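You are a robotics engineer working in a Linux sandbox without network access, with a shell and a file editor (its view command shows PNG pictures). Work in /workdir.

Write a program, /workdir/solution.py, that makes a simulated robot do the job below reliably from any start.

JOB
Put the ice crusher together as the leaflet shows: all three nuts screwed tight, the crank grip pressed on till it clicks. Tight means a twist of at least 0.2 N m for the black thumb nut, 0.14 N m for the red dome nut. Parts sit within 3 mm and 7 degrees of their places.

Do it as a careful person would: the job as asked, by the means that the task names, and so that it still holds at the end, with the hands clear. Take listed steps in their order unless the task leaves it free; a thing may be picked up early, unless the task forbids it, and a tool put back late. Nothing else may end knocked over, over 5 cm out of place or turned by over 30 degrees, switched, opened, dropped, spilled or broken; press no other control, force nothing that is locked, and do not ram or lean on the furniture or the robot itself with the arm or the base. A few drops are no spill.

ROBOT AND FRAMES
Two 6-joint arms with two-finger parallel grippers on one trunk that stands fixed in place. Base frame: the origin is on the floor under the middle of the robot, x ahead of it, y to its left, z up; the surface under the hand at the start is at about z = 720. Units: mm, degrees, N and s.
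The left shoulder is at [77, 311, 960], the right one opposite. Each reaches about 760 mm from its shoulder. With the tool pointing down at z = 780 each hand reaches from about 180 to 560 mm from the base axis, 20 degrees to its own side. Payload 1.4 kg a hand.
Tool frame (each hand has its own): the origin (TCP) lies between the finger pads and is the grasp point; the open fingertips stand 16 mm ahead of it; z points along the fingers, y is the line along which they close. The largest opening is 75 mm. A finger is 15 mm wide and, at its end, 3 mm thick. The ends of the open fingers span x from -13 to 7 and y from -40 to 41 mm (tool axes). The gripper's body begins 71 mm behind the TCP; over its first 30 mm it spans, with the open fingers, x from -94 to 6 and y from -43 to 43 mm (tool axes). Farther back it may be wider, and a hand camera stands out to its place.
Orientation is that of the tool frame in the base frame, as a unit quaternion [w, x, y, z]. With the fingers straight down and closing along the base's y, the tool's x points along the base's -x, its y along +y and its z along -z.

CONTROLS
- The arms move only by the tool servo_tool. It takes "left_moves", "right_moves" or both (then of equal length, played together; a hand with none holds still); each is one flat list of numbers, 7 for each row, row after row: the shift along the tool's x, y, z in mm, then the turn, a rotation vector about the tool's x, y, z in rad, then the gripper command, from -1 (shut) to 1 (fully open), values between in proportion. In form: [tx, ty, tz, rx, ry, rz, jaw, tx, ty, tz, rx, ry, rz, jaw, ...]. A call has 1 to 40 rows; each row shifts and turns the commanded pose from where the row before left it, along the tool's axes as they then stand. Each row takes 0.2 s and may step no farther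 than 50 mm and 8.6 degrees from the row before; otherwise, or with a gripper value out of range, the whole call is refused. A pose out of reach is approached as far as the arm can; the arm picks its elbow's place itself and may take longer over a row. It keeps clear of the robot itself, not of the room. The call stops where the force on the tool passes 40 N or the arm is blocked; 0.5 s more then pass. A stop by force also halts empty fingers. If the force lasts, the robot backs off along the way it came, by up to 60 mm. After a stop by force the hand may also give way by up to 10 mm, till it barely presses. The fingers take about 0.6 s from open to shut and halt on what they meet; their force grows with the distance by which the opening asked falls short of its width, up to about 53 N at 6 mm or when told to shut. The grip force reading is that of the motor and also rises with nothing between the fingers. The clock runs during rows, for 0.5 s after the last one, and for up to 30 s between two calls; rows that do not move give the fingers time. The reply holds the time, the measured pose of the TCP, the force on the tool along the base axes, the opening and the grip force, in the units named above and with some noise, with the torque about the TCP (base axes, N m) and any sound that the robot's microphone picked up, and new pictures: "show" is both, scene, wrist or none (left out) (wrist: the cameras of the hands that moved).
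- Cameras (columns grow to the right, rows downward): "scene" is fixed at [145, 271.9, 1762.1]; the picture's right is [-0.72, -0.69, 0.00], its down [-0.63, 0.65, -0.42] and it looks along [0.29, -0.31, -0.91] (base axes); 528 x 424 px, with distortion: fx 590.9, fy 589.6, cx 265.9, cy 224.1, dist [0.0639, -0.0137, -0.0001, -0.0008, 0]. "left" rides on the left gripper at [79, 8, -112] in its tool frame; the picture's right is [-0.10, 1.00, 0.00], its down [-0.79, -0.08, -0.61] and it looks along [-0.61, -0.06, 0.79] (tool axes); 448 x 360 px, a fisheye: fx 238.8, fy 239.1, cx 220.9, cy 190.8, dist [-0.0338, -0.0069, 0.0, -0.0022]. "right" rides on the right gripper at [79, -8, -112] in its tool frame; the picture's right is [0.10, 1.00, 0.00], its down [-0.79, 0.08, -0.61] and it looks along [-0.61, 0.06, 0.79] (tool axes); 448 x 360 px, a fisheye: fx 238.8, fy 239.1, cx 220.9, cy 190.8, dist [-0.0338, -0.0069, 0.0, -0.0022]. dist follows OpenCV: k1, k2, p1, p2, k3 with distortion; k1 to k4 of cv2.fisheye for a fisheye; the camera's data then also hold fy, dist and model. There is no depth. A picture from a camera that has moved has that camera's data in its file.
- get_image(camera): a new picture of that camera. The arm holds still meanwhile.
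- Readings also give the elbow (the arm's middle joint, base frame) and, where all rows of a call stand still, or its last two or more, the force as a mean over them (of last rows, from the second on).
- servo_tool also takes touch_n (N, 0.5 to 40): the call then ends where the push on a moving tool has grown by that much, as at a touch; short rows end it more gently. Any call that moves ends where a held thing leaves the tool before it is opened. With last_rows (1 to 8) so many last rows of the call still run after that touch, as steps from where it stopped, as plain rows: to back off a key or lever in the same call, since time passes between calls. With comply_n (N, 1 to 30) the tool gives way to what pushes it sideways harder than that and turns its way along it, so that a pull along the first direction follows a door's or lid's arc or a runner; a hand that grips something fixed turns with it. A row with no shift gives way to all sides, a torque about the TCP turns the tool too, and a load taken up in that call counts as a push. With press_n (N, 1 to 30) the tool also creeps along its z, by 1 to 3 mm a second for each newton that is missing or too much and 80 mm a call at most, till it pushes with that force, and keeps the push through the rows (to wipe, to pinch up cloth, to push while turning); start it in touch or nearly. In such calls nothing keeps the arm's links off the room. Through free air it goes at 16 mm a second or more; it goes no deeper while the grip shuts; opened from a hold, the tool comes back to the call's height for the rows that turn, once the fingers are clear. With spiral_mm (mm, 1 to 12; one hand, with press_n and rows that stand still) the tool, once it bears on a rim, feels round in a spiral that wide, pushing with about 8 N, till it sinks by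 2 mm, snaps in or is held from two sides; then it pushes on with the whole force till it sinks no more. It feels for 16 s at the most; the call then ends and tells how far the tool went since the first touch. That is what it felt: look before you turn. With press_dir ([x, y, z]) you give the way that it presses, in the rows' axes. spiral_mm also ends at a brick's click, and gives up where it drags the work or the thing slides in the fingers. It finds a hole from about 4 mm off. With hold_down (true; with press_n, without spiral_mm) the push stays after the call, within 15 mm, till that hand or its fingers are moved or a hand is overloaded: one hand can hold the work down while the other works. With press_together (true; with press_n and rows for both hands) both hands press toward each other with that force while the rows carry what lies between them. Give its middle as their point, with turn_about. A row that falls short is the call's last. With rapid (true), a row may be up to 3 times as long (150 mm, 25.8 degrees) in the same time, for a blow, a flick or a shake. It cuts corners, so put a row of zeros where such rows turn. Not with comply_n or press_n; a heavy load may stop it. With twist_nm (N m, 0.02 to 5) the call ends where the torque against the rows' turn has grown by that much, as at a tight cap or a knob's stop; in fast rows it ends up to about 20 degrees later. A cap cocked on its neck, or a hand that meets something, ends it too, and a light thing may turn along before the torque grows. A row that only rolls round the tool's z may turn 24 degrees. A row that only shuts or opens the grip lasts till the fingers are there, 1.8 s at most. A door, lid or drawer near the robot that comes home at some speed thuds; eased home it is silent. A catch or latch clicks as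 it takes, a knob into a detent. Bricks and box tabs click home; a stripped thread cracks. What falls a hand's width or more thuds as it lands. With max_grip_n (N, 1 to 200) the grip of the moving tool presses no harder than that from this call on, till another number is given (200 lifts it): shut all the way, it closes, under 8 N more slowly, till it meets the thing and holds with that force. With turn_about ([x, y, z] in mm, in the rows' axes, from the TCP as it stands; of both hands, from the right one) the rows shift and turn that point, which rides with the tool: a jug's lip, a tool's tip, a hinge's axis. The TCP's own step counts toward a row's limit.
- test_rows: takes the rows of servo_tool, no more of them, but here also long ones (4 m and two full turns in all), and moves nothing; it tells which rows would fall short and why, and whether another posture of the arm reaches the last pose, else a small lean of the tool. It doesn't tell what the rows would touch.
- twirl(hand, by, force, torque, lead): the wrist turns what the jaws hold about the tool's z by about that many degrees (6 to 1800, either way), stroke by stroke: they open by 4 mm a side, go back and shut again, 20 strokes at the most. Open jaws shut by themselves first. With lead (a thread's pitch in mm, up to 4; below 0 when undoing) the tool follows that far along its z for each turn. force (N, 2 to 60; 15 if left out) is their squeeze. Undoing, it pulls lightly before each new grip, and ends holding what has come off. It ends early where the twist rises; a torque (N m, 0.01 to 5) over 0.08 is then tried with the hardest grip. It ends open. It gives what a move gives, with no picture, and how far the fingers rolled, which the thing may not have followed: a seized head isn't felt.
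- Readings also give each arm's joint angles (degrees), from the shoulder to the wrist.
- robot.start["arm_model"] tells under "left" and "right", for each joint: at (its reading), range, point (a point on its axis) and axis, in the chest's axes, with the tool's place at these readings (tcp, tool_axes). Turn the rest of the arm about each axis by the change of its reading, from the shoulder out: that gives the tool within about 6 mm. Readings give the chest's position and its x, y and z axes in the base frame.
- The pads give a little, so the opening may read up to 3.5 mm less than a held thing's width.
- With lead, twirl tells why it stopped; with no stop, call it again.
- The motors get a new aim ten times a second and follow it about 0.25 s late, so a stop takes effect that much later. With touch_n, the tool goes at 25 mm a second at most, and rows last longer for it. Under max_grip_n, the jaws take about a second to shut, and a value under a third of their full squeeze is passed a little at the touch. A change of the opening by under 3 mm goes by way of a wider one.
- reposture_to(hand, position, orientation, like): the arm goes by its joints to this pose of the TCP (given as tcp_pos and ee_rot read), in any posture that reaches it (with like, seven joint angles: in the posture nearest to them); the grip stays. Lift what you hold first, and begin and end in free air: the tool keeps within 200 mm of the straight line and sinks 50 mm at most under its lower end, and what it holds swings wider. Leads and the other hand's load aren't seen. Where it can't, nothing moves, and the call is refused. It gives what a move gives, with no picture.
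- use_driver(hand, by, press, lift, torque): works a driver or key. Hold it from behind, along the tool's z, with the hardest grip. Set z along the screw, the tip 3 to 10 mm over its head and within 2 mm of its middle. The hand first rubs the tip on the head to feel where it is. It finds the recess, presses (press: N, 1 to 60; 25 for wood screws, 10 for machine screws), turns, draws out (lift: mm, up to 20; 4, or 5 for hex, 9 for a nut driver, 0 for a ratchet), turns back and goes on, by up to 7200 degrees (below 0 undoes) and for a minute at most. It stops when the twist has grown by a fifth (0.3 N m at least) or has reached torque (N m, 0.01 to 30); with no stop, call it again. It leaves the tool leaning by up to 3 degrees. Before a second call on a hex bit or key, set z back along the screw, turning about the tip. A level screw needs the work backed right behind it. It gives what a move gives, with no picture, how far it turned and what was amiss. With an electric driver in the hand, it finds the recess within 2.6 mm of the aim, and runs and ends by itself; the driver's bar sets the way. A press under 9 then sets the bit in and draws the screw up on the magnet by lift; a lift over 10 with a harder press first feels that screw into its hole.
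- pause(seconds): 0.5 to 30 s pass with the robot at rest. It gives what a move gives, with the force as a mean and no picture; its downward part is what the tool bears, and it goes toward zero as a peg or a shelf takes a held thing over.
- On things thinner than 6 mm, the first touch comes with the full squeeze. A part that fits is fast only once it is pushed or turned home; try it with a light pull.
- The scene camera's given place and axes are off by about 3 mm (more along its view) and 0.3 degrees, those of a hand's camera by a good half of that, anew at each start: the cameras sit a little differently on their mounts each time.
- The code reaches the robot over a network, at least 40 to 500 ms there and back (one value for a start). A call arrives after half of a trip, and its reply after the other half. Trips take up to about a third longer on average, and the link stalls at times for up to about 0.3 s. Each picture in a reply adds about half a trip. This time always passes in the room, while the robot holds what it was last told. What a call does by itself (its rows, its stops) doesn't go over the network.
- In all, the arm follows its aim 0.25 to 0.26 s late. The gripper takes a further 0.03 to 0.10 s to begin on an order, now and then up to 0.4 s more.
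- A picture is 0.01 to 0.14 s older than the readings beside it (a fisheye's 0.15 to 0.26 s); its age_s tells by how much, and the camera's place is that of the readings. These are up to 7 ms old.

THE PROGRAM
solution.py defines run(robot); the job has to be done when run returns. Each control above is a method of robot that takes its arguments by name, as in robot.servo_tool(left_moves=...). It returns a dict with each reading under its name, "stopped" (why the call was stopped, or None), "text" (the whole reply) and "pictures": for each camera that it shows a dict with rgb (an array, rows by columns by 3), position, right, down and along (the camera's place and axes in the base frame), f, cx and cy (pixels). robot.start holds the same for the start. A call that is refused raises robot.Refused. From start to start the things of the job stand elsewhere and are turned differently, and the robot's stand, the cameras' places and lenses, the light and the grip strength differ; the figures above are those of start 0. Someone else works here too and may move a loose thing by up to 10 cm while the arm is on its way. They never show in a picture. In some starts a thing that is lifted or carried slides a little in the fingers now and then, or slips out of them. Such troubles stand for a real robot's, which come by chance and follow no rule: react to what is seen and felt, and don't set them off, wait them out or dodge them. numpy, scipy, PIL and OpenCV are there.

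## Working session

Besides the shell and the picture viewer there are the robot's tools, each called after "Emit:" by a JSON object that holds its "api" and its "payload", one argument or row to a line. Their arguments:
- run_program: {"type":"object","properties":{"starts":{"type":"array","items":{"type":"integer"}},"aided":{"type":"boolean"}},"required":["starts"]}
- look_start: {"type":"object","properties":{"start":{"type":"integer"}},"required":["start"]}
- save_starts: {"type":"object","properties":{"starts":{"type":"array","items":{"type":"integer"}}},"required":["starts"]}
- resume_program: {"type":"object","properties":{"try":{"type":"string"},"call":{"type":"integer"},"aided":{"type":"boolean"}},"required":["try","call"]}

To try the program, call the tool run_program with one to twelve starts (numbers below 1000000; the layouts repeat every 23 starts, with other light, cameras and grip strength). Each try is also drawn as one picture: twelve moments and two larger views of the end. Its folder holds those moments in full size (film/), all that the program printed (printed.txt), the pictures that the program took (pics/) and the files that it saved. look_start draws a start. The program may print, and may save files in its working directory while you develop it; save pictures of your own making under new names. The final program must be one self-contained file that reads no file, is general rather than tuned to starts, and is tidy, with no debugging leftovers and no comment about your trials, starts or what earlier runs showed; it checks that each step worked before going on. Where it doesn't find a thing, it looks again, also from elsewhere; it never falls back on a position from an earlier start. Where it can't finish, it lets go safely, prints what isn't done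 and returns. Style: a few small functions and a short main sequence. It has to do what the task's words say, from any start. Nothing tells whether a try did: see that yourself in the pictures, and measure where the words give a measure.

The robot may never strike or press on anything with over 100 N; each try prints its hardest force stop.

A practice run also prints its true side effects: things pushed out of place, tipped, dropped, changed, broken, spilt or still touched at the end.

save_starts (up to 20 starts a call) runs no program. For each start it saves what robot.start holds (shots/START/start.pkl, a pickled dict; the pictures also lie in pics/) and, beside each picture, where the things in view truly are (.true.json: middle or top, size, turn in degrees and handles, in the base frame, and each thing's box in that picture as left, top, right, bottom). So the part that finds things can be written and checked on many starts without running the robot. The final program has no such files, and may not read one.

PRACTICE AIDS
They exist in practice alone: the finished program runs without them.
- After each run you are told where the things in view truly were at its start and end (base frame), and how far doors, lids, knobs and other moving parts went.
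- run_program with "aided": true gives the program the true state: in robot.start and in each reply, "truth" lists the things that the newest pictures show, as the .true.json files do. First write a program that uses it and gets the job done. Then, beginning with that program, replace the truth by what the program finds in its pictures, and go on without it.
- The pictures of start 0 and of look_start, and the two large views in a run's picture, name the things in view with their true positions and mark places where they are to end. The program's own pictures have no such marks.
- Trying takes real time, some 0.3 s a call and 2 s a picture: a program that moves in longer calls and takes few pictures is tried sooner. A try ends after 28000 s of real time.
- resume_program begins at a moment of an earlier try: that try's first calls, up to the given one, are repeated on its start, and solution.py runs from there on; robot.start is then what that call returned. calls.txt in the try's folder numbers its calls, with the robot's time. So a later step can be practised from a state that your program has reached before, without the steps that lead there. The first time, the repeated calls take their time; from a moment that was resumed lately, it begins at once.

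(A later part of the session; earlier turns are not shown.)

```bash
cd /workdir; cat src/80_find*; cat dev/tr.py
```

```text
# ---------------------------------------------------------------- finding things

LAYERS = np.array([3, 7, 11, 15, 20, 26, 32, 38, 48, 58, 68, 82, 96, 112])
PLAIN = .25                             # the least support for a thing that is newly found
STRIKING = .54                          # the same for a fallen crank, which many things resemble
FALLEN = 5                              # by so many edge points a fallen pose must beat an upright one
FALLS = {'nut': (90, 180), 'dome': (90, 180), 'cup': (90, 180), 'bush': (90,), 'ring': (90,), 'rotor': (90,), 'grip': (90,),
         'housing': (108,), 'crank': (-90, 90, 180)}
EASIEST_FIRST = ('stand', 'housing', 'lid', 'hopper', 'bush', 'dome', 'grip', 'nut', 'ring', 'cup', 'crank', 'rotor')
LOOK_ALIKES = {'nut': 'grip', 'grip': 'nut'}
Find = collections.namedtuple('Find', 'support T middle edges score')


def attitudes(body, tilt):
    """The poses in which a body may lie with its axis tilted so far and its middle over the origin."""
    lying = spin(0, tilt) @ shift(*-body.middle)
    lying = raised(lying, -moved(lying, body.skin)[:, 2].min())
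    winged = body.name in WINGED
    yaws = range(0, 360 if body.name == 'crank' or tilt % 180 else 180 if winged else 1, (12 if winged else 20) if tilt else 6)
    return [spin(2, yaw) @ lying for yaw in yaws]


class Lattice:
    """Points over the table, and how well some views agree on a material at them, apart from the known parts."""

    def __init__(self, bench, views, half=(500, 340), step=4):
        self.views, self.frame, self.step, self.maps = views, bench.board.T, step, {}
        self.floor = moved(self.frame, np.mgrid[-half[0]:half[0]:step, -half[1]:half[1]:step, :1][..., 0].transpose(1, 2, 0))
        self.floor[..., 2] = bench.ground(self.floor.reshape(-1, 3)).reshape(self.floor.shape[:2])
        things, above = [*bench.known, bench.leaflet] if bench.board.info is not None else [], moved(self.frame, 9000 * UP)
        self.shown = [np.float32(view.usable & ~view.covered(things, 1)) for view in views]
        under = cast(things, above, unit(self.floor - above).reshape(-1, 3))[1].reshape(self.floor.shape[:2]) >= 0
        self.free = ~ndimage.binary_fill_holes(under)
        if things:
            self.free &= np.maximum.accumulate((self.agreement('wood', 0) > .4).sum(0) > 15)

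    def agreement(self, look, layer):
        if (look, layer) not in self.maps:
            total, count = np.log(.1), 1
            for view, shown in zip(self.views, self.shown):
                pixels = view.project(self.floor + LAYERS[layer] * UP)
                weight = 2 * lookup(shown, pixels)
                total, count = total + weight * lookup(view.materials[look], pixels), count + weight
            self.maps[look, layer] = np.exp(total / count)
        return self.maps[look, layer]

    def match(self, skins, turn):
        """For each place: how much better a body, so turned, agrees with the views than the space around it does."""
        skins = [(look, moved(turn, skin)) for look, skin in skins]
        reach, score = int(max(abs(skin[:, :2]).max() for _, skin in skins) / self.step) + 5, 0
        shapes = {look: np.zeros((len(LAYERS), 2 * reach + 1, 2 * reach + 1), bool) for look, _ in skins}
        for look, skin in skins:
            i, j = (skin[:, :2] / self.step + reach).round().astype(int).T
            shapes[look][abs(skin[:, 2:] - LAYERS).argmin(1), i, j] = True
        solid = np.any(list(shapes.values()), axis=0)
        halo = ndimage.maximum_filter(solid, (1, 7, 7)) & ~ndimage.maximum_filter(solid, 3)
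        for look, shape in shapes.items():
            for k in np.flatnonzero(shape.any((1, 2))):
                kernel = shape[k] - halo[k] * min(shape[k].sum() / halo[k].sum().clip(1), 1.)
                score = score + cv2.filter2D(self.agreement(look, k), -1, kernel, borderType=cv2.BORDER_REPLICATE)
        return score / solid.sum()

    def candidates(self, body, tilt, count):
        """The likeliest poses of a body whose axis is tilted so far, each with its score."""
        skins = [(s.look, s.skin(self.step * .7)) for s in body.solids if s.look in TINTS]
        turns = attitudes(body, tilt)
        scores = np.array([self.match(skins, turn) for turn in turns])
        best = scores.max(0) * self.free
        peaks = sorted(np.argwhere(best == ndimage.maximum_filter(best, 9)), key=lambda cell: -best[tuple(cell)])
        return [(best[i, j], pose(self.floor[i, j], self.frame[:3, :3]) @ turns[scores[:, i, j].argmax()])
                for i, j in peaks[:count]]


def leanings(bench, part, T):
    """The ways in which a part at about this pose may rest: flat, or leaning on the board's edge."""
    skin = moved(T, part.skin)
    out = moved(inv(bench.board.T), skin.mean(0))[:2] / [299, 149]
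    axis = bench.board.T[:3, :3] @ np.cross(UP, np.r_[np.sign(out) * (abs(out) == abs(out).max()), 0])
    for lean in (0, 12, 24) if np.ptp(bench.ground(skin)) and part.name != 'stand' else (0,):
        leant = from_twist(np.r_[skin.mean(0), lean * axis]) @ shift(*-skin.mean(0)) @ T
        points = moved(leant, part.skin)
        yield raised(leant, (bench.ground(points) - points[:, 2]).max())


def verify(bench, views, part, T, score):
    """Fits a part to the nearest views from a first guess."""
    middle = moved(T, part.middle)
    views = [view for view in views if view.holds(view.project(middle[None]))[0]]
    views = sorted(views, key=lambda view: np.linalg.norm(view.camera.T[:3, 3] - middle))[:4]
    own = adjoint(inv(T) @ shift(*middle))
    part.put(T, None, np.linalg.inv(own @ np.diag([4, 4, 1, 3, 3, 6]) ** 2 @ own.T))
    for view in views:
        view.bodies = [bench.board, *bench.known]
    fit(views, [part], [part], (5, 3, 2))
    return Find(support(views, part), part.T, moved(part.T, part.middle), (evidence(views, part) - .25).sum(), score)


def sightings(bench, lattice, body):
    """The likeliest finds of a body, whichever way up, where nothing else is."""
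    guesses = [guess for tilt in (0, *FALLS.get(body.name, ())) for guess in lattice.candidates(body, tilt, 3 if tilt else 7)]
    least = .35 * max(score for score, _ in guesses)
    finds = [verify(bench, lattice.views, body, trial, score)
             for score, T in guesses if score >= least for trial in leanings(bench, body, T)]
    taken = cKDTree(Room(bench, body).points)
    return [find for find in finds if np.mean(taken.query(moved(find.T, body.skin))[0] < 4) < .2
            and (body.name != 'crank' or tilt_of(find.T) < 45 or find.support > STRIKING)]


def beside(finds, other):
    return [find for find in finds if np.hypot(*(find.middle - other.middle)[:2]) < 12]


def detect(bench, views, part):
    """Looks for a part all over some views; tells whether it is found."""
    before, alike = part.T, LOOK_ALIKES.get(part.name)
    part.put(before)
    lattice = Lattice(bench, views)
    others = sightings(bench, lattice, Body(alike, SHAPES[alike])) if alike else []
    finds = [find for find in sightings(bench, lattice, part)
             if not any(other.support > find.support + .03 for other in beside(others, find))]
    best = max(finds, key=lambda find: find.support + find.score / 2, default=None)
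    if best is None or best.support < PLAIN:
        part.put(before)
        return False
    rivals = beside(finds, best)
    if part.radius < 25 and any(45 < tilt_of(find.T) < 135 and find.support > .7 * best.support for find in rivals):
        floor = shift(*best.middle[:2], bench.ground(best.middle[None])[0])
        rivals += [verify(bench, views, part, floor @ T, 0) for T in attitudes(part, 90)]
    bench.lay(part, max(rivals, key=lambda find: find.edges - FALLEN * (tilt_of(find.T) > 45)).T)
    return True


def overview(bench):
    """Views from high up, which need nothing to be known."""
    views = []
    for arm in bench.arms:
        for turn, reach in ((15, 270), (-35, 340)):
            bench.visit(arm, arm.model.shoulder @ spin(2, turn * arm.sign) @ shift(reach, 0, 15) @ aimed(0, 0))
            view = bench.shoot(arm)
            sweep([view], arm.camera, arm.fingers)
            fit([view], [arm.camera], arm.fingers, (6, 4, 2))
            views.append(view.freeze(arm, bench.chest))
    return views


def find_board(bench, views):
    """Finds the board, and by it the true poses from which the views were taken."""
    bench.board.put(shift(430, 0, TABLE) @ spin(2, -90))
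    T = Lattice(bench, views, (750, 380), 8).candidates(bench.board, 0, 1)[0][1]
    T = pose((*T[:2, 3], TABLE), T[:3, :3]) @ spin(2, 180 * (T[:2, 1] @ T[:2, 3] < 0))
    free, results = [bench.board] + [view.camera.parent for view in views], []
    for guess in (0, -30, 30):
        bench.board.put(T @ shift(guess), None, firmness(40, 40, .05, .05, .05, 8))
        for view, hand in zip(views, free[1:]):
            view.bodies, hand.local = [bench.board], hand.belief
        for reaches in ((12, 8, 5), (8, 5, 3, 2)):
            for view, hand in zip(views, free[1:]):
                sweep([view], hand)
            fit(views, free, None, reaches)
        offs = [(to_twist(inv(hand.belief) @ hand.local), hand.info) for hand in free[1:]]
        doubt = sum(off @ info @ off for off, info in offs) / 250
        results.append((support(views, bench.board) - doubt, [body.local for body in free]))
    found, poses = max(results, key=lambda result: result[0])
    for body, local in zip(free, poses):
        body.local = local
    if found < .2:
        raise Setback('the board is nowhere to be seen')


def look_over(bench, points, skip=0, distances=(230, 270)):
    """Views onto some points of the table."""
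    views, plans = [], []
    for point in points:
        with contextlib.suppress(Setback):
            plans.append(choose_view(bench, point, bench.arms, skip, distances))
    for arm, T in sorted(plans, key=lambda plan: plan[0].sign):
        with contextlib.suppress(Setback):
            bench.visit(arm, T)
            views.append(bench.look(arm).freeze(arm, bench.chest))
    return views


def all_over(bench):
    return moved(bench.board.T, np.array(list(itertools.product((-230, 0, 230), (-100, 100), [0]))))


def make_sure(bench, views, part):
    """What a black part is, and which way up it or a fallen one lies, shows only from close by; tells whether it is found."""
    for _ in range(3):
        if part.name not in LOOK_ALIKES and tilt_of(part.T) < 45:
            break
        middle = moved(part.T, part.middle)
        views = views + look_over(bench, [middle], 0, (45, 80, 130, 200))
        if not detect(bench, views, part) or np.linalg.norm(moved(part.T, part.middle) - middle) < 25:
            break
    return part in bench.known


def search(bench, part):
    """Finds a part that is not where it was: nearby at first, then all over the table."""
    near, views = np.r_[part.T[:2, 3], BOARD + 70 * (part.name == 'stand')], []
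    part.put(part.T)
    for attempt in range(4):
        around = near + np.array([(0, 0, 0), (-50, 80, 0), (-50, -80, 0)])
        views += look_over(bench, all_over(bench) if attempt % 2 else around, attempt // 2)
        if views and detect(bench, views, part) and make_sure(bench, views, part):
            return
    raise Setback(f'the {part.name} is nowhere to be seen')


def realign(bench, views):
    """The board's edges alone may leave a view astray along them: measures its pose again by all that is known."""
    for view in views:
        hand, finds, view.bodies = view.camera.parent, [], [bench.board, *bench.known]
        for start in (hand.local, hand.belief):
            hand.local = start
            sweep([view], hand)
            fit([view], [hand], None, (6, 3, 2))
            finds.append((support([view], *view.bodies), hand.local))
        hand.local = max(finds, key=lambda find: find[0])[1]


def find_leaflet(bench, views):
    """It stands somewhere behind the board, and the hands must keep off it."""
    leaflet, finds = bench.leaflet, []
    for view in views:
        view.bodies = [*bench.known, leaflet]
    for x in range(-150, 151, 50):
        leaflet.put(shift(x, 340), bench.board, firmness(20, 20, .05, .05, .05, 5))
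        sweep(views, leaflet, [leaflet])
        fit(views, [leaflet], [leaflet], (6, 3, 2))
        finds.append((support(views, leaflet), leaflet.local))
    leaflet.put(max(finds, key=lambda find: find[0])[1], bench.board)


def identify(bench, views):
    """Finds all the parts in some views."""
    realign(bench, views)
    find_leaflet(bench, views)
    for part in sorted(bench.parts, key=lambda part: EASIEST_FIRST.index(part.name)):
        detect(bench, views, part)
        if part.name == 'hopper':
            realign(bench, views)


def survey(bench):
    """Finds the board and the stand from high up, and then all the parts from nearer."""
    views = overview(bench)
    find_board(bench, views)
    for part in bench.parts:
        part.put(bench.board.T)
    detect(bench, views, bench.part('stand'))
    views += look_over(bench, all_over(bench))
    identify(bench, views)
    for part in [part for part in bench.parts if part not in bench.known or not make_sure(bench, views, part)]:
        with contextlib.suppress(Setback):
            search(bench, part)
"""wraps the program's functions with terse logging"""
from harness import *
import functools
def truth_for(b,p):
    for e in b.robot.log[::-1]:
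        if e['call']=='get_image':
            c=moved(p.T,np.array([29.5*(p.name=='crank'),0,MID[p.name]])); ts=[t for t in e['rep'].get('truth') or [] if NAMES.get(t['name'])==p.name]
            if not ts: return None,None
            t=min(ts,key=lambda t:np.linalg.norm(t['centre']-c)); return t,c-t['centre']
def f1(v): return '['+' '.join('%.1f'%x for x in np.ravel(v))+']'
def wrap_(owner,name,before=None,after=None):
    f=getattr(owner,name)
    @functools.wraps(f)
    def g(*a,**k):
        if before: before(*a,**k)
        r=f(*a,**k)
        if after: after(r,*a,**k)
        return r
    setattr(owner,name,g)
def now(b): return 'c%d t%.0f'%(b.robot.n,max(a.reply['time_s'] for a in b.arms))
def after_look(v,b,arm,*subs):
    who=sys._getframe(2).f_code.co_name
    if who=='watch': who=sys._getframe(3).f_code.co_name+'<'+sys._getframe(4).f_code.co_name
    s='  look %s %s %s'%(now(b),who,arm.side[0])
    if subs:
        p=subs[-1]; t,e=truth_for(b,p); ray=unit(p.T[:3,3]-v.camera.T[:3,3])
        s+=' %s sup %.2f d%s'%(p.name,support([v],p),f1(to_twist(inv(p.belief)@p.local)))
        if t: s+=' err%s tilt %d/%.0f'%(f1(e),t['tilt'],tilt_of(p.T))+(' yaw %.0f'%wrap(heading(p.T[:2,0])-t['yaw'],180) if p.name in('housing','hopper','crank') else '')
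        if len(subs)>1: st=b.part('stand'); s+=' st %.2f'%support([v],*[x for x in b.parts if st in x.chain()]); t,e=truth_for(b,st); s+=f1(e[:2]) if t else ''
    print(s)
    b.robot.log[-1]['state']=dict(n=b.robot.n,who=who,cam=v.camera.T,hand=arm.hand.T,width=arm.width,side=arm.side,board=b.board.T,parts=[(p.name,p.T,bool(b.holder(p))) for p in b.known],sub=b.known.index(subs[-1]) if subs and subs[-1] in b.known else None)
wrap_(S.Bench,'look',None,after_look)
def after_send(r,arm,*a,**k):
    x=[l[:110] for l in extra(arm.reply) if 'mean force' not in l and 'stops so far' not in l and 'torque grew' not in l]
    if x: print('  !',sys._getframe(2).f_code.co_name,'c%d'%arm.robot.n,*x)
wrap_(S.Arm,'send',None,after_send)
wrap_(S,'take',lambda b,arm,p,G: print(' take',p.name,now(b),arm.side,'pitch %.0f'%(180-tilt_of(G)),'at',f1(p.T[:3,3]),'q',arm.model.joints_for(p.T@G).round()),lambda r,b,arm,p,G: print('  width',arm.width))
wrap_(S.Fitting,'approach',None,lambda r,f: print('  q',f.arm.q.round()))
def true_crank(arm,f):
    T={NAMES.get(t['name']):t for t in arm.reply.get('truth') or []}
    if f.part.name!='crank' or 'crank' not in T or 'rotor' not in T: return ''
    c,r=T['crank'],T['rotor']; return ' T z%d tilt %d ph %d rot %d'%(c['centre'][2],c['tilt'],wrap(c['yaw']-r['yaw'],60),r['yaw'])
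def after_hex(r,b,seat):
    t,e=truth_for(b,seat.parent); print('  hexagon',now(b),t and 'err %.0f'%wrap(heading(seat.parent.T[:2,0])-t['yaw'],60))
wrap_(S,'read_hexagon',None,after_hex)
def after_lean(tag):
    def g(r,arm,*a):
        f=sys._getframe(2).f_locals.get('self')
        if isinstance(f,S.Fitting):
            way=unit(unit((f.part.T-arm.camera.T)[:3,3]*[1,1,0])+spin(2,arm.q[0])[:3,0]); m=-f.misses()@np.array([way,np.cross(UP,way)]).T
            print('   %s c%d %s rise %.1f h %.1f'%(sys._getframe(2).f_code.co_name+tag,arm.robot.n,f1(m),f.rise()-f.entry,forward(arm.q)[2,3]-f.rim)+true_crank(arm,f))
    return g
wrap_(S.Arm,'lean',None,after_lean(''))
wrap_(S.Arm,'rub',None,after_lean(''))
wrap_(S.Fitting,'scan',None,lambda r,f,*a: print('   ->',r,a))
wrap_(S.Fitting,'swing',None,lambda r,f,L: print('   swing to %.0f'%heading(f.part.T[:2,0])+true_crank(f.arm,f)))
wrap_(S.Fitting,'lower',None,lambda r,f: print('   lowered %.1f'%f.rise()+true_crank(f.arm,f)))
def after_bear(r,arm,push):
    f=sys._getframe(2).f_locals.get('fitting')
    if f: print('   bear',push,f1(f.misses()),'F',arm.force if hasattr(arm,'force') else arm.reply[arm.side+'_contact_force'])
wrap_(S.Arm,'bear',None,after_bear)
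wrap_(S.Screwing,'reach',lambda s: print('  screw',s.arm.side,'pitch %.0f'%(180-tilt_of(s.pinch)),s.first,s.last))
wrap_(S.Screwing,'stroke',None,lambda r,s: print('   stroke',r,'M %.2f w %.1f'%(s.arm.twist,s.arm.width)))
def after_wring(r,s): print('   wring',r,now(s.bench),[e['rep'][s.arm.side+'_moment'][2] for e in s.bench.robot.log[-14:] if e['call']=='servo_tool'])
wrap_(S.Screwing,'wring',None,after_wring)
def before_install(b,name,x):
    k=list(STEPS).index((name,x)); print('==',k,name,now(b),'cpu %.0f'%time.process_time()); b.results=None; checkpoint(b,k); b.robot.save()
wrap_(S,'install',before_install)
def all_truth(b):
    out={}
    for e in b.robot.log:
        for t in e['rep'].get('truth') or []:
            if t['name'] in NAMES: out.setdefault(NAMES[t['name']],[]).append(t)
    return out
SC={}
def after_verify(r,b,*a): b.results.append(r)
wrap_(S,'verify',None,after_verify)
def after_detect(r,b,views,p):
    if sys._getframe(2).f_code.co_name=='survey' and r: SC[p.name]=min(SC.get(p.name,9),max([f.support for f in b.results]+[0])); return
    print(' detect',p.name,r,now(b),f1(p.T[:3,3]),'tilt %.0f'%tilt_of(p.T),'best %.2f'%max([f.support for f in b.results]+[0]))
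wrap_(S,'detect',lambda b,*a: setattr(b,'results',[]),after_detect)
def after_survey(r,b):
    T=all_truth(b); s=' survey '+now(b)
    for p in b.parts:
        c=moved(p.T,np.array([29.5*(p.name=='crank'),0,MID[p.name]])); t=min(T.get(p.name,[])[::-1],key=lambda t:np.linalg.norm(t['centre']-c),default=None)
        s+=' %s %s'%(p.name,'LOST' if p not in b.known else '?' if not t else '%.0f'%np.linalg.norm(t['centre']-c)+(' (tilt %.0f/%.0f)'%(t['tilt'],tilt_of(p.T)))*bool(t['tilt']>3 or tilt_of(p.T)>3))
    print(s); print('  scores',' '.join('%s %.2f'%x for x in SC.items()))
wrap_(S,'survey',None,after_survey)
wrap_(S,'set_down',lambda b,arm,T: print(' set_down',arm.load.name,now(b),f1(T[:3,3]),'pitch %.0f'%(180-tilt_of(T))))
wrap_(S,'drag',lambda b,st,berth: print(' drag',now(b),f1(st.T[:2,3]),'%.0f'%heading(st.T[:2,0]),'to',f1(berth[:2,3]),'%.0f'%heading(berth[:2,0])))
def after_haul(r,arm,P): print('  hauled c%d left'%arm.robot.n,f1((P[-1]-arm.hand.T)[:3,3]),'of %.0f'%np.linalg.norm((P[-1]-P[0])[:3,3]),[(round(np.linalg.norm(e['rep'][arm.side+'_contact_force'])),*[t['tilt'] for t in e['rep'].get('truth') or [] if t['name']=='crusher stand']) for e in arm.robot.log[-9:] if e['call']=='servo_tool'])
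wrap_(S.Arm,'haul',None,after_haul)
wrap_(S,'rake',lambda b,p: print(' rake',p.name,now(b),f1(p.T[:3,3])))
wrap_(S,'search',lambda b,p: print(' search',p.name,now(b)))
def whole(robot,cap=4500,screw=True):
    robot=begin(robot); robot.cap=cap
    if not screw: noscrew()
    try: S.run(robot)
    except Capped: print('Stopped: CAP')
    except Exception:
        import traceback; traceback.print_exc(file=sys.stdout); raise
    finally: robot.save()
def noscrew():
    real=S.Screwing.run
    S.Screwing.run=lambda s: real(s) if s.nut.name=='dome' else print('  (no screwing)',s.arm.side,'pitch %.0f'%(180-tilt_of(s.pinch)),s.first,s.last)
def onward(robot,run,k,call,upto=12,cap=4500,screw=True):
    robot=begin(robot,call); b=restore(robot,run,k); robot.cap=cap
    if not screw: noscrew()
    try:
        for step in STEPS[k:upto]: S.install(b,*step)
        print('done')
    except Setback as e: print('Stopped',e)
    except Capped: print('Stopped: CAP'); return
    except Exception:
        import traceback; traceback.print_exc(file=sys.stdout); raise
    finally: robot.save()
    S.stand_clear(b); robot.save()
def after_shoot(v,b,arm): b.robot.log[-1]['shot']=dict(q=arm.q,hand=arm.hand.T,info=arm.hand.info,mount=arm.camera.local,width=arm.width,side=arm.side)
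wrap_(S.Bench,'shoot',None,after_shoot)
def port(old,robot):
    """a new Bench from an old checkpoint"""
    st=robot.start; robot.start=pickle.load(open('/workdir/shots/23/start.pkl','rb')); b=S.Bench(robot); robot.start=st; b.board.put(old.board.T,None,S.FLAT); m={}
    for a,o in zip(b.arms,old.arms): a.model=o.model; a.camera.local=o.camera.local; a.friction=o.friction; a.command=o.command; a.jaw=o.jaw; a.read(robot.start); m[o.hand]=a.hand
    for p in old.parts: m[p]=Body(p.name,SHAPES[p.name]); b.parts.append(m[p])
    for p in old.parts:
        if p.parent is None: m[p].put(p.T,None,S.FLAT)
        elif p.parent.name=='hand': m[p].put(p.local,m[p.parent],S.IN_HAND); b.holder(m[p]).load=m[p]
    for p in old.parts:
        if p.parent is not None and p.parent.name=='stand':
            k=S.KINDS[p.name]; base=b.part(k.base); L=inv(base.T)@b.part('stand').T@p.belief; m[p].put(shift(L[0,3]*(p.name=='nut'),0,k.seat)@spin(2,heading(L[:2,0])),base,S.SEATED)
    return b
```

```bash
cd /workdir; grep -n -E "drag|hauled|==|Setback|take stand|survey" runs/033_start19/dev.txt | head -50; ls runs/040_start65 runs/040_start65/film | head -40; cat runs/040_start65/printed.txt
```

```text
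11: survey c44 t103 stand 4 cup 5 housing 2 bush 3 ring 4 rotor 2 hopper 3 nut 3 nut 2 lid 5 crank 2 dome 3 grip 4
13:== 0 cup c44 t103 cpu 40
38: drag c102 t204 [640.2 1.4] 6 to [504.2 61.5] 70
41:  hauled c122 left [-17.4 -7.5 -0.7] of 55 [(13, 1), (10, 1), (11, 1), (13, 1), (16, 1), (21, 1), (22, 1), (29, 1), (3, 1)]
43: drag c125 t251 [603.9 8.2] -174 to [504.2 61.5] 70
46:  hauled c140 left [-46.3 -10.0 0.2] of 51 [(5, 1), (7, 1), (11, 1), (14, 1), (16, 1), (17, 1), (20, 1), (25, 0), (1, 0)]
48: drag c143 t282 [604.0 7.8] -174 to [504.2 61.5] 70
51:  hauled c161 left [-45.6 -9.3 -0.2] of 51 [(2, 1), (2, 1), (11, 1), (12, 1), (12, 1), (20, 1), (19, 1), (25, 0), (2, 0)]
53: drag c164 t316 [603.8 7.5] -174 to [504.2 61.5] 70
56:  hauled c179 left [-46.7 -10.4 -0.9] of 50 [(6, 1), (11, 1), (12, 1), (10, 1), (18, 1), (18, 1), (21, 0), (24, 0), (3, 0)]
58: drag c182 t348 [603.7 7.5] -174 to [504.2 61.5] 70
61:  hauled c199 left [8.6 -3.9 -0.3] of 50 [(6, 1), (12, 1), (12, 1), (17, 1), (18, 1), (21, 1), (22, 0), (16, 0), (2, 0)]
63: drag c202 t379 [547.5 9.1] -167 to [504.2 61.5] 70
66:  hauled c215 left [-3.4 -9.4 -0.0] of 55 [(3, 0), (3, 0), (4, 0), (13, 0), (15, 0), (15, 0), (12, 0), (1, 0)]
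68: drag c218 t409 [525.9 36.7] 33 to [504.2 61.5] 70
71:  hauled c231 left [-0.8 -3.7 -0.6] of 54 [(6, 0), (2, 0), (4, 0), (10, 0), (13, 0), (12, 0), (12, 0), (2, 0)]
73: drag c234 t435 [507.6 57.4] 52 to [504.2 61.5] 70
76:  hauled c250 left [-2.6 -3.6 -0.5] of 29 [(3, 0), (5, 0), (4, 0), (4, 0), (9, 0), (13, 0), (12, 0), (12, 0), (4, 0)]
92:== 1 housing c280 t523 cpu 109
109:== 2 bush c311 t580 cpu 114
123:== 3 ring c337 t627 cpu 119
137:== 4 rotor c368 t680 cpu 124
153:== 5 hopper c395 t732 cpu 129
169:== 6 nut c433 t799 cpu 134
214:== 7 nut c606 t1190 cpu 148
281:== 8 lid c904 t1751 cpu 174
300:== 9 crank c942 t1822 cpu 187
337:== 10 dome c1018 t1972 cpu 203
382:== 11 grip c1178 t2364 cpu 220
runs/040_start65:
calls.txt
film
film.png
pics
printed.txt
solution.py

runs/040_start65/film:
00_0s.png
01_82s.png
02_136s.png
03_221s.png
04_357s.png
05_566s.png
06_961s.png
07_1183s.png
08_1459s.png
09_1799s.png
10_2211s.png
11_2619s.png
Setback: the rotor has slipped out.
Setback: the fingers missed the cup.
Setback: the dome is not where it should be.
Setback: the cup did not come up.
Setback: the crank is not where it should be.
Setback: the cup has slipped out.
Setback: the housing is not where it should be.
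Setback: the bush is not where it should be.
Setback: the fingers missed the bush.
Setback: the fingers missed the bush.
Setback: the fingers missed the bush.
Setback: the bush is nowhere to be seen.
Setback: the bush is nowhere to be seen.
Setback: the bush is nowhere to be seen.
Setback: the bush is nowhere to be seen.
Setback: the bush is nowhere to be seen.
Stopped: the bush could not be fitted. Not done: bush, ring, rotor, hopper, nut, nut, lid, crank, dome, grip.
```

Emit:
{"api": "look_start", "payload": {
  "start": 1031
}}

```text
time_s: 0.0
left_tcp_pos: [349.3, 182.4, 955.5]
left_ee_rot: [-0.001, 0.004, 1.0, -0.002]
left_contact_force: [-0.9, 0.2, -0.5]
left_moment: [-0.02, 0.01, 0.01]
left_width: 75.3
left_grip_force: 0.0
left_joint angles: [19.4, 18.1, 0.0, 89.2, 72.8, 89.8, 18.9]
left_elbow: [157.4, 265.3, 1209.8]
right_tcp_pos: [250.0, -105.9, 1011.3]
right_ee_rot: [-0.003, -0.006, 1.0, 0.004]
right_contact_force: [-0.2, -1.1, 0.3]
right_moment: [-0.01, -0.02, 0.02]
right_width: 74.9
right_grip_force: 0.0
right_joint angles: [39.5, 7.4, 0.0, 89.7, 83.0, 89.5, 38.8]
right_elbow: [99.4, -266.6, 1224.1]
chest position: [-0.0, -0.0, 960.0]
chest axes: [[1.0, -0.0004, 0.0], [0.0004, 1.0, 0.0], [0.0, 0.0, 1.0]]
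pictures: runs/041_start1031/pics/000_scene.png, runs/041_start1031/pics/000_right.png, runs/041_start1031/pics/000_left.png
```

View /workdir/runs/041_start1031/pics/000_scene.png

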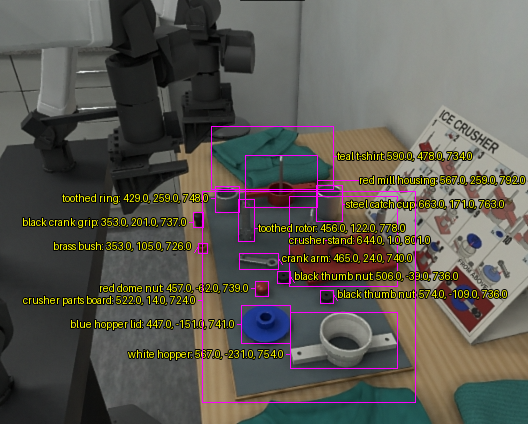

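View /workdir/runs/041_start1031/pics/000_left.png

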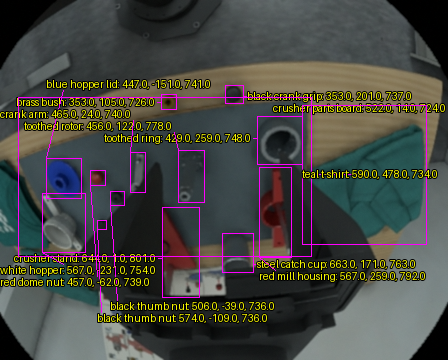

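```bash
cd /workdir; sed -n 11,92p runs/033_start19/dev.txt | cut -c1-220; cat dev/pm.py; cat dev/ls.sh
```

```text
 survey c44 t103 stand 4 cup 5 housing 2 bush 3 ring 4 rotor 2 hopper 3 nut 3 nut 2 lid 5 crank 2 dome 3 grip 4
  scores stand 0.63 housing 0.55 lid 0.70 hopper 0.84 bush 0.69 dome 0.80 grip 0.69 nut 0.83 ring 0.86 cup 0.59 crank 0.85 rotor 0.46
== 0 cup c44 t103 cpu 40
 take rotor c44 t103 left pitch 30 at [454.5 122.7 729.0] q [-24.  29. 113.   8.  -3.   3.]
  look c49 t121 glance l rotor sup 0.80 d[1.1 -1.2 -0.0 0.0 0.0 -0.0] err[-2.7 -0.3 -0.0] tilt 0/0
  look c51 t123 glance l rotor sup 0.51 d[0.9 0.6 -0.0 -0.0 0.0 -0.0] err[-2.2 -1.2 -0.0] tilt 0/0
  look c55 t128 take l rotor sup 0.48 d[0.1 0.2 -0.0 -0.1 -0.0 -0.0] err[-2.0 -0.8 0.4] tilt 0/0
  width 18.6
 set_down rotor c55 t128 [396.1 -64.4 803.1] pitch 30
  look c58 t132 set_down l rotor sup 0.44 d[-0.2 -0.2 -0.1 0.1 0.3 -0.0] err[-5.2 -0.4 2.0] tilt 1/1
  look c63 t139 glance l rotor sup 0.72 d[1.0 1.9 1.0 -0.1 0.1 0.0] err[-5.0 -1.2 1.0] tilt 0/0
 take nut c63 t139 right pitch 30 at [503.2 -39.6 729.0] q [30. 54. 83. 16. -1.  3.]
  look c68 t153 glance r nut sup 0.84 d[0.3 0.0 -0.0 0.0 0.0 -0.0] err[-2.8 -0.8 0.5] tilt 0/0
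  look c71 t156 glance r nut sup 0.77 d[-0.0 0.1 -0.0 0.0 0.0 -0.0] err[-2.7 -0.8 0.5] tilt 0/0
  look c75 t162 take r nut sup 0.50 d[-0.1 -0.2 -0.3 0.0 -0.0 0.0] err[-3.0 -0.3 0.1] tilt 1/0
  width 23.0
 set_down nut c75 t162 [396.0 61.3 747.6] pitch 30
  look c78 t166 set_down r nut sup 0.67 d[-0.1 -0.1 -0.2 -0.0 -0.0 -0.0] err[-1.9 0.6 -0.6] tilt 0/0
  look c83 t172 glance r nut sup 0.81 d[2.0 0.2 -0.5 0.4 -0.0 -0.0] err[-3.1 -0.3 0.0] tilt 0/0
 take crank c83 t172 left pitch 30 at [490.3 11.0 729.0] q [-37.  55.  79.  21.  20. -42.]
  look c88 t186 glance l crank sup 0.80 d[1.2 0.7 0.0 -0.0 0.0 0.1] err[-2.9 -1.0 0.0] tilt 0/0 yaw 1
  look c90 t188 glance l crank sup 0.79 d[-0.6 -0.1 0.0 -0.0 0.0 0.0] err[-2.4 -1.2 0.0] tilt 0/0 yaw 1
  look c94 t193 take l crank sup 0.65 d[0.5 0.2 0.3 -0.1 0.2 0.3] err[-4.3 -0.9 0.1] tilt 0/0 yaw 0
  width 21.4
 set_down crank c94 t193 [403.6 115.3 746.1] pitch 30
  look c97 t198 set_down l crank sup 0.66 d[0.6 0.2 0.3 -0.1 0.2 0.1] err[-3.5 -1.7 0.9] tilt 1/1 yaw -0
  look c102 t204 glance l crank sup 0.84 d[0.3 -0.4 1.7 -0.3 0.2 0.1] err[-4.2 -1.3 1.6] tilt 0/0 yaw 0
 drag c102 t204 [640.2 1.4] 6 to [504.2 61.5] 70
  look c106 t227 glance l stand sup 0.57 d[-0.5 0.6 -0.0 0.0 -0.1 0.5] err[-3.1 -0.1 1.5] tilt 1/0
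  look c109 t230 glance l stand sup 0.58 d[0.0 0.1 -0.0 0.0 -0.1 -0.0] err[-3.2 -0.1 1.5] tilt 1/0
  hauled c122 left [-17.4 -7.5 -0.7] of 55 [(13, 1), (10, 1), (11, 1), (13, 1), (16, 1), (21, 1), (22, 1), (29, 1), (3, 1)]
  look c125 t251 glance l stand sup 0.56 d[1.0 -5.7 -0.1 0.0 -0.1 1.8] err[-3.4 0.0 0.4] tilt 1/0
 drag c125 t251 [603.9 8.2] -174 to [504.2 61.5] 70
  look c128 t263 glance l stand sup 0.55 d[-0.5 0.5 -0.0 0.0 -0.1 0.2] err[-3.4 -0.2 0.5] tilt 1/0
  look c130 t264 glance l stand sup 0.57 d[-0.4 -0.0 -0.0 0.0 -0.1 0.0] err[-3.3 -0.0 0.5] tilt 1/0
  hauled c140 left [-46.3 -10.0 0.2] of 51 [(5, 1), (7, 1), (11, 1), (14, 1), (16, 1), (17, 1), (20, 1), (25, 0), (1, 0)]
  look c143 t282 glance l stand sup 0.55 d[1.2 -1.4 -0.2 0.0 -0.1 -1.4] err[-3.4 -0.4 0.3] tilt 1/0
 drag c143 t282 [604.0 7.8] -174 to [504.2 61.5] 70
  look c146 t293 glance l stand sup 0.56 d[-0.2 0.3 -0.0 0.0 -0.1 0.0] err[-3.6 -0.5 0.5] tilt 1/0
  look c149 t296 glance l stand sup 0.56 d[-0.4 -0.3 -0.0 0.0 -0.1 -0.1] err[-3.4 -0.1 0.5] tilt 1/0
  hauled c161 left [-45.6 -9.3 -0.2] of 51 [(2, 1), (2, 1), (11, 1), (12, 1), (12, 1), (20, 1), (19, 1), (25, 0), (2, 0)]
  look c164 t316 glance l stand sup 0.56 d[1.0 -1.3 -0.2 0.0 -0.1 -1.6] err[-2.6 -0.7 0.3] tilt 1/0
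 drag c164 t316 [603.8 7.5] -174 to [504.2 61.5] 70
  look c167 t329 glance l stand sup 0.56 d[-0.2 0.3 -0.0 0.0 -0.1 -0.1] err[-2.9 -0.8 0.5] tilt 1/0
  look c169 t331 glance l stand sup 0.58 d[-0.3 0.0 -0.0 0.0 -0.1 0.0] err[-2.8 -0.7 0.5] tilt 1/0
  hauled c179 left [-46.7 -10.4 -0.9] of 50 [(6, 1), (11, 1), (12, 1), (10, 1), (18, 1), (18, 1), (21, 0), (24, 0), (3, 0)]
  look c182 t348 glance l stand sup 0.56 d[2.6 -1.3 -0.2 0.0 -0.1 -1.1] err[-2.8 0.3 0.3] tilt 1/0
 drag c182 t348 [603.7 7.5] -174 to [504.2 61.5] 70
  look c185 t357 glance l stand sup 0.56 d[-0.4 0.2 -0.0 0.0 -0.1 -0.0] err[-2.8 0.4 0.5] tilt 1/0
  look c187 t359 glance l stand sup 0.56 d[-0.2 0.0 -0.0 0.0 -0.1 -0.0] err[-2.7 0.5 0.5] tilt 1/0
  hauled c199 left [8.6 -3.9 -0.3] of 50 [(6, 1), (12, 1), (12, 1), (17, 1), (18, 1), (21, 1), (22, 0), (16, 0), (2, 0)]
  look c202 t379 glance l stand sup 0.55 d[-7.3 -5.3 0.0 -0.0 0.0 8.4] err[-2.5 -1.9 -0.5] tilt 0/0
 drag c202 t379 [547.5 9.1] -167 to [504.2 61.5] 70
  look c206 t394 glance l stand sup 0.59 d[1.0 0.6 0.0 -0.1 0.0 -0.3] err[-1.6 -0.9 -0.5] tilt 0/0
  look c208 t396 glance l stand sup 0.58 d[0.2 -0.0 0.0 -0.1 0.0 -0.2] err[-1.4 -0.7 -0.5] tilt 0/0
  hauled c215 left [-3.4 -9.4 -0.0] of 55 [(3, 0), (3, 0), (4, 0), (13, 0), (15, 0), (15, 0), (12, 0), (1, 0)]
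  look c218 t409 glance l stand sup 0.57 d[1.0 4.0 0.0 -0.1 0.0 -2.9] err[-1.0 -0.3 -0.5] tilt 0/0
 drag c218 t409 [525.9 36.7] 33 to [504.2 61.5] 70
  look c221 t419 glance l stand sup 0.57 d[-1.1 -0.0 0.0 -0.0 0.0 0.2] err[-2.0 -0.9 -0.5] tilt 0/0
  look c224 t422 glance l stand sup 0.58 d[-0.3 -0.1 0.0 -0.0 0.0 0.0] err[-2.2 -1.0 -0.5] tilt 0/0
  hauled c231 left [-0.8 -3.7 -0.6] of 54 [(6, 0), (2, 0), (4, 0), (10, 0), (13, 0), (12, 0), (12, 0), (2, 0)]
  look c234 t435 glance l stand sup 0.60 d[1.2 -1.4 0.0 -0.0 0.0 -1.6] err[-0.3 -0.6 -0.5] tilt 0/0
 drag c234 t435 [507.6 57.4] 52 to [504.2 61.5] 70
  look c237 t447 glance l stand sup 0.60 d[-0.1 -0.1 -0.0 0.0 0.0 -0.0] err[-0.3 -0.8 -0.5] tilt 0/0
  look c240 t450 glance l stand sup 0.60 d[0.1 -0.1 -0.0 0.0 0.0 0.0] err[-0.2 -0.7 -0.5] tilt 0/0
  hauled c250 left [-2.6 -3.6 -0.5] of 29 [(3, 0), (5, 0), (4, 0), (4, 0), (9, 0), (13, 0), (12, 0), (12, 0), (4, 0)]
  look c253 t467 glance l stand sup 0.59 d[-0.0 0.7 -0.0 0.0 -0.0 0.3] err[-0.3 -0.8 -0.5] tilt 0/0
 take cup c253 t467 left pitch 42 at [658.2 171.5 729.2] q [-12.  58.  70.   9.  -2.  -0.]
  look c256 t485 glance l cup sup 0.59 d[0.9 3.2 -0.1 -0.1 0.1 -0.0] err[-0.9 -0.3 0.2] tilt 0/0
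  look c258 t487 glance l cup sup 0.52 d[0.2 0.8 -0.4 -0.2 0.0 -0.0] err[0.1 -0.5 -0.2] tilt 0/0
  look c263 t494 take l cup sup 0.42 d[0.4 0.2 0.3 -0.2 0.0 -0.0] err[0.4 -0.9 1.1] tilt 1/0
  width 56.2
  look c266 t499 look<approach l cup sup 0.41 d[0.0 0.1 0.6 -0.2 0.2 0.0] err[-1.4 -1.0 1.2] tilt 1/1 st 0.51[-1.4 -0.6]
  q [-28.  30. 109.  -2.   0.  -3.]
  look c270 t504 look<hover l cup sup 0.36 d[0.2 0.3 0.6 -0.3 0.1 -0.0] err[-0.8 -1.2 0.4] tilt 1/0 st 0.56[-1.4 -0.8]
   land c274 [-2.4 0.6] rise -0.5 h inf
   scan c275 [-1.6 0.3] rise -3.1 h -2.6
   sunk c276 [-1.3 0.1] rise -5.6 h -5.0
   -> True (3, 0)
   lowered 1.7
  look c280 t523 check_seat<release l cup sup 0.65 d[-0.4 0.1 0.5 0.1 -0.3 -0.0] err[-1.5 -1.5 0.5] tilt 0/0 st 0.53[-1.7 -1.0]
== 1 housing c280 t523 cpu 109
"""montage of raw pictures: pm.py run n n n [crop=x0,y0,x1,y1] [cols=] [z=]"""
import sys,glob,cv2,numpy as np
o=dict(a.split('=') for a in sys.argv if '=' in a); a=[a for a in sys.argv[1:] if '=' not in a]
x0,y0,x1,y1=map(int,o.get('crop','0,0,448,360').split(',')); z=float(o.get('z',1)); cols=int(o.get('cols',3)); T=[]
for n in a[1:]:
    f=glob.glob(f'/workdir/runs/{a[0]}/pics/{int(n):03d}_*.png')[0]; im=cv2.resize(cv2.imread(f)[::-1,::-1][y0:y1,x0:x1],None,fx=z,fy=z,interpolation=cv2.INTER_CUBIC)
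    cv2.putText(im,f.split('/')[-1][:-4],(4,16),0,.5,(0,255,255),1); T.append(im)
T+=[T[0]*0]*(-len(T)%cols); cv2.imwrite('/workdir/tmp/m.png',np.vstack([np.hstack(T[i:i+cols]) for i in range(0,len(T),cols)]))
ls /workdir/runs/$1/pics/*.png | sed 's/.*\///; s/_left.png/l/; s/_right.png/r/' | sort -n | tr '\n' ' '; echo
```

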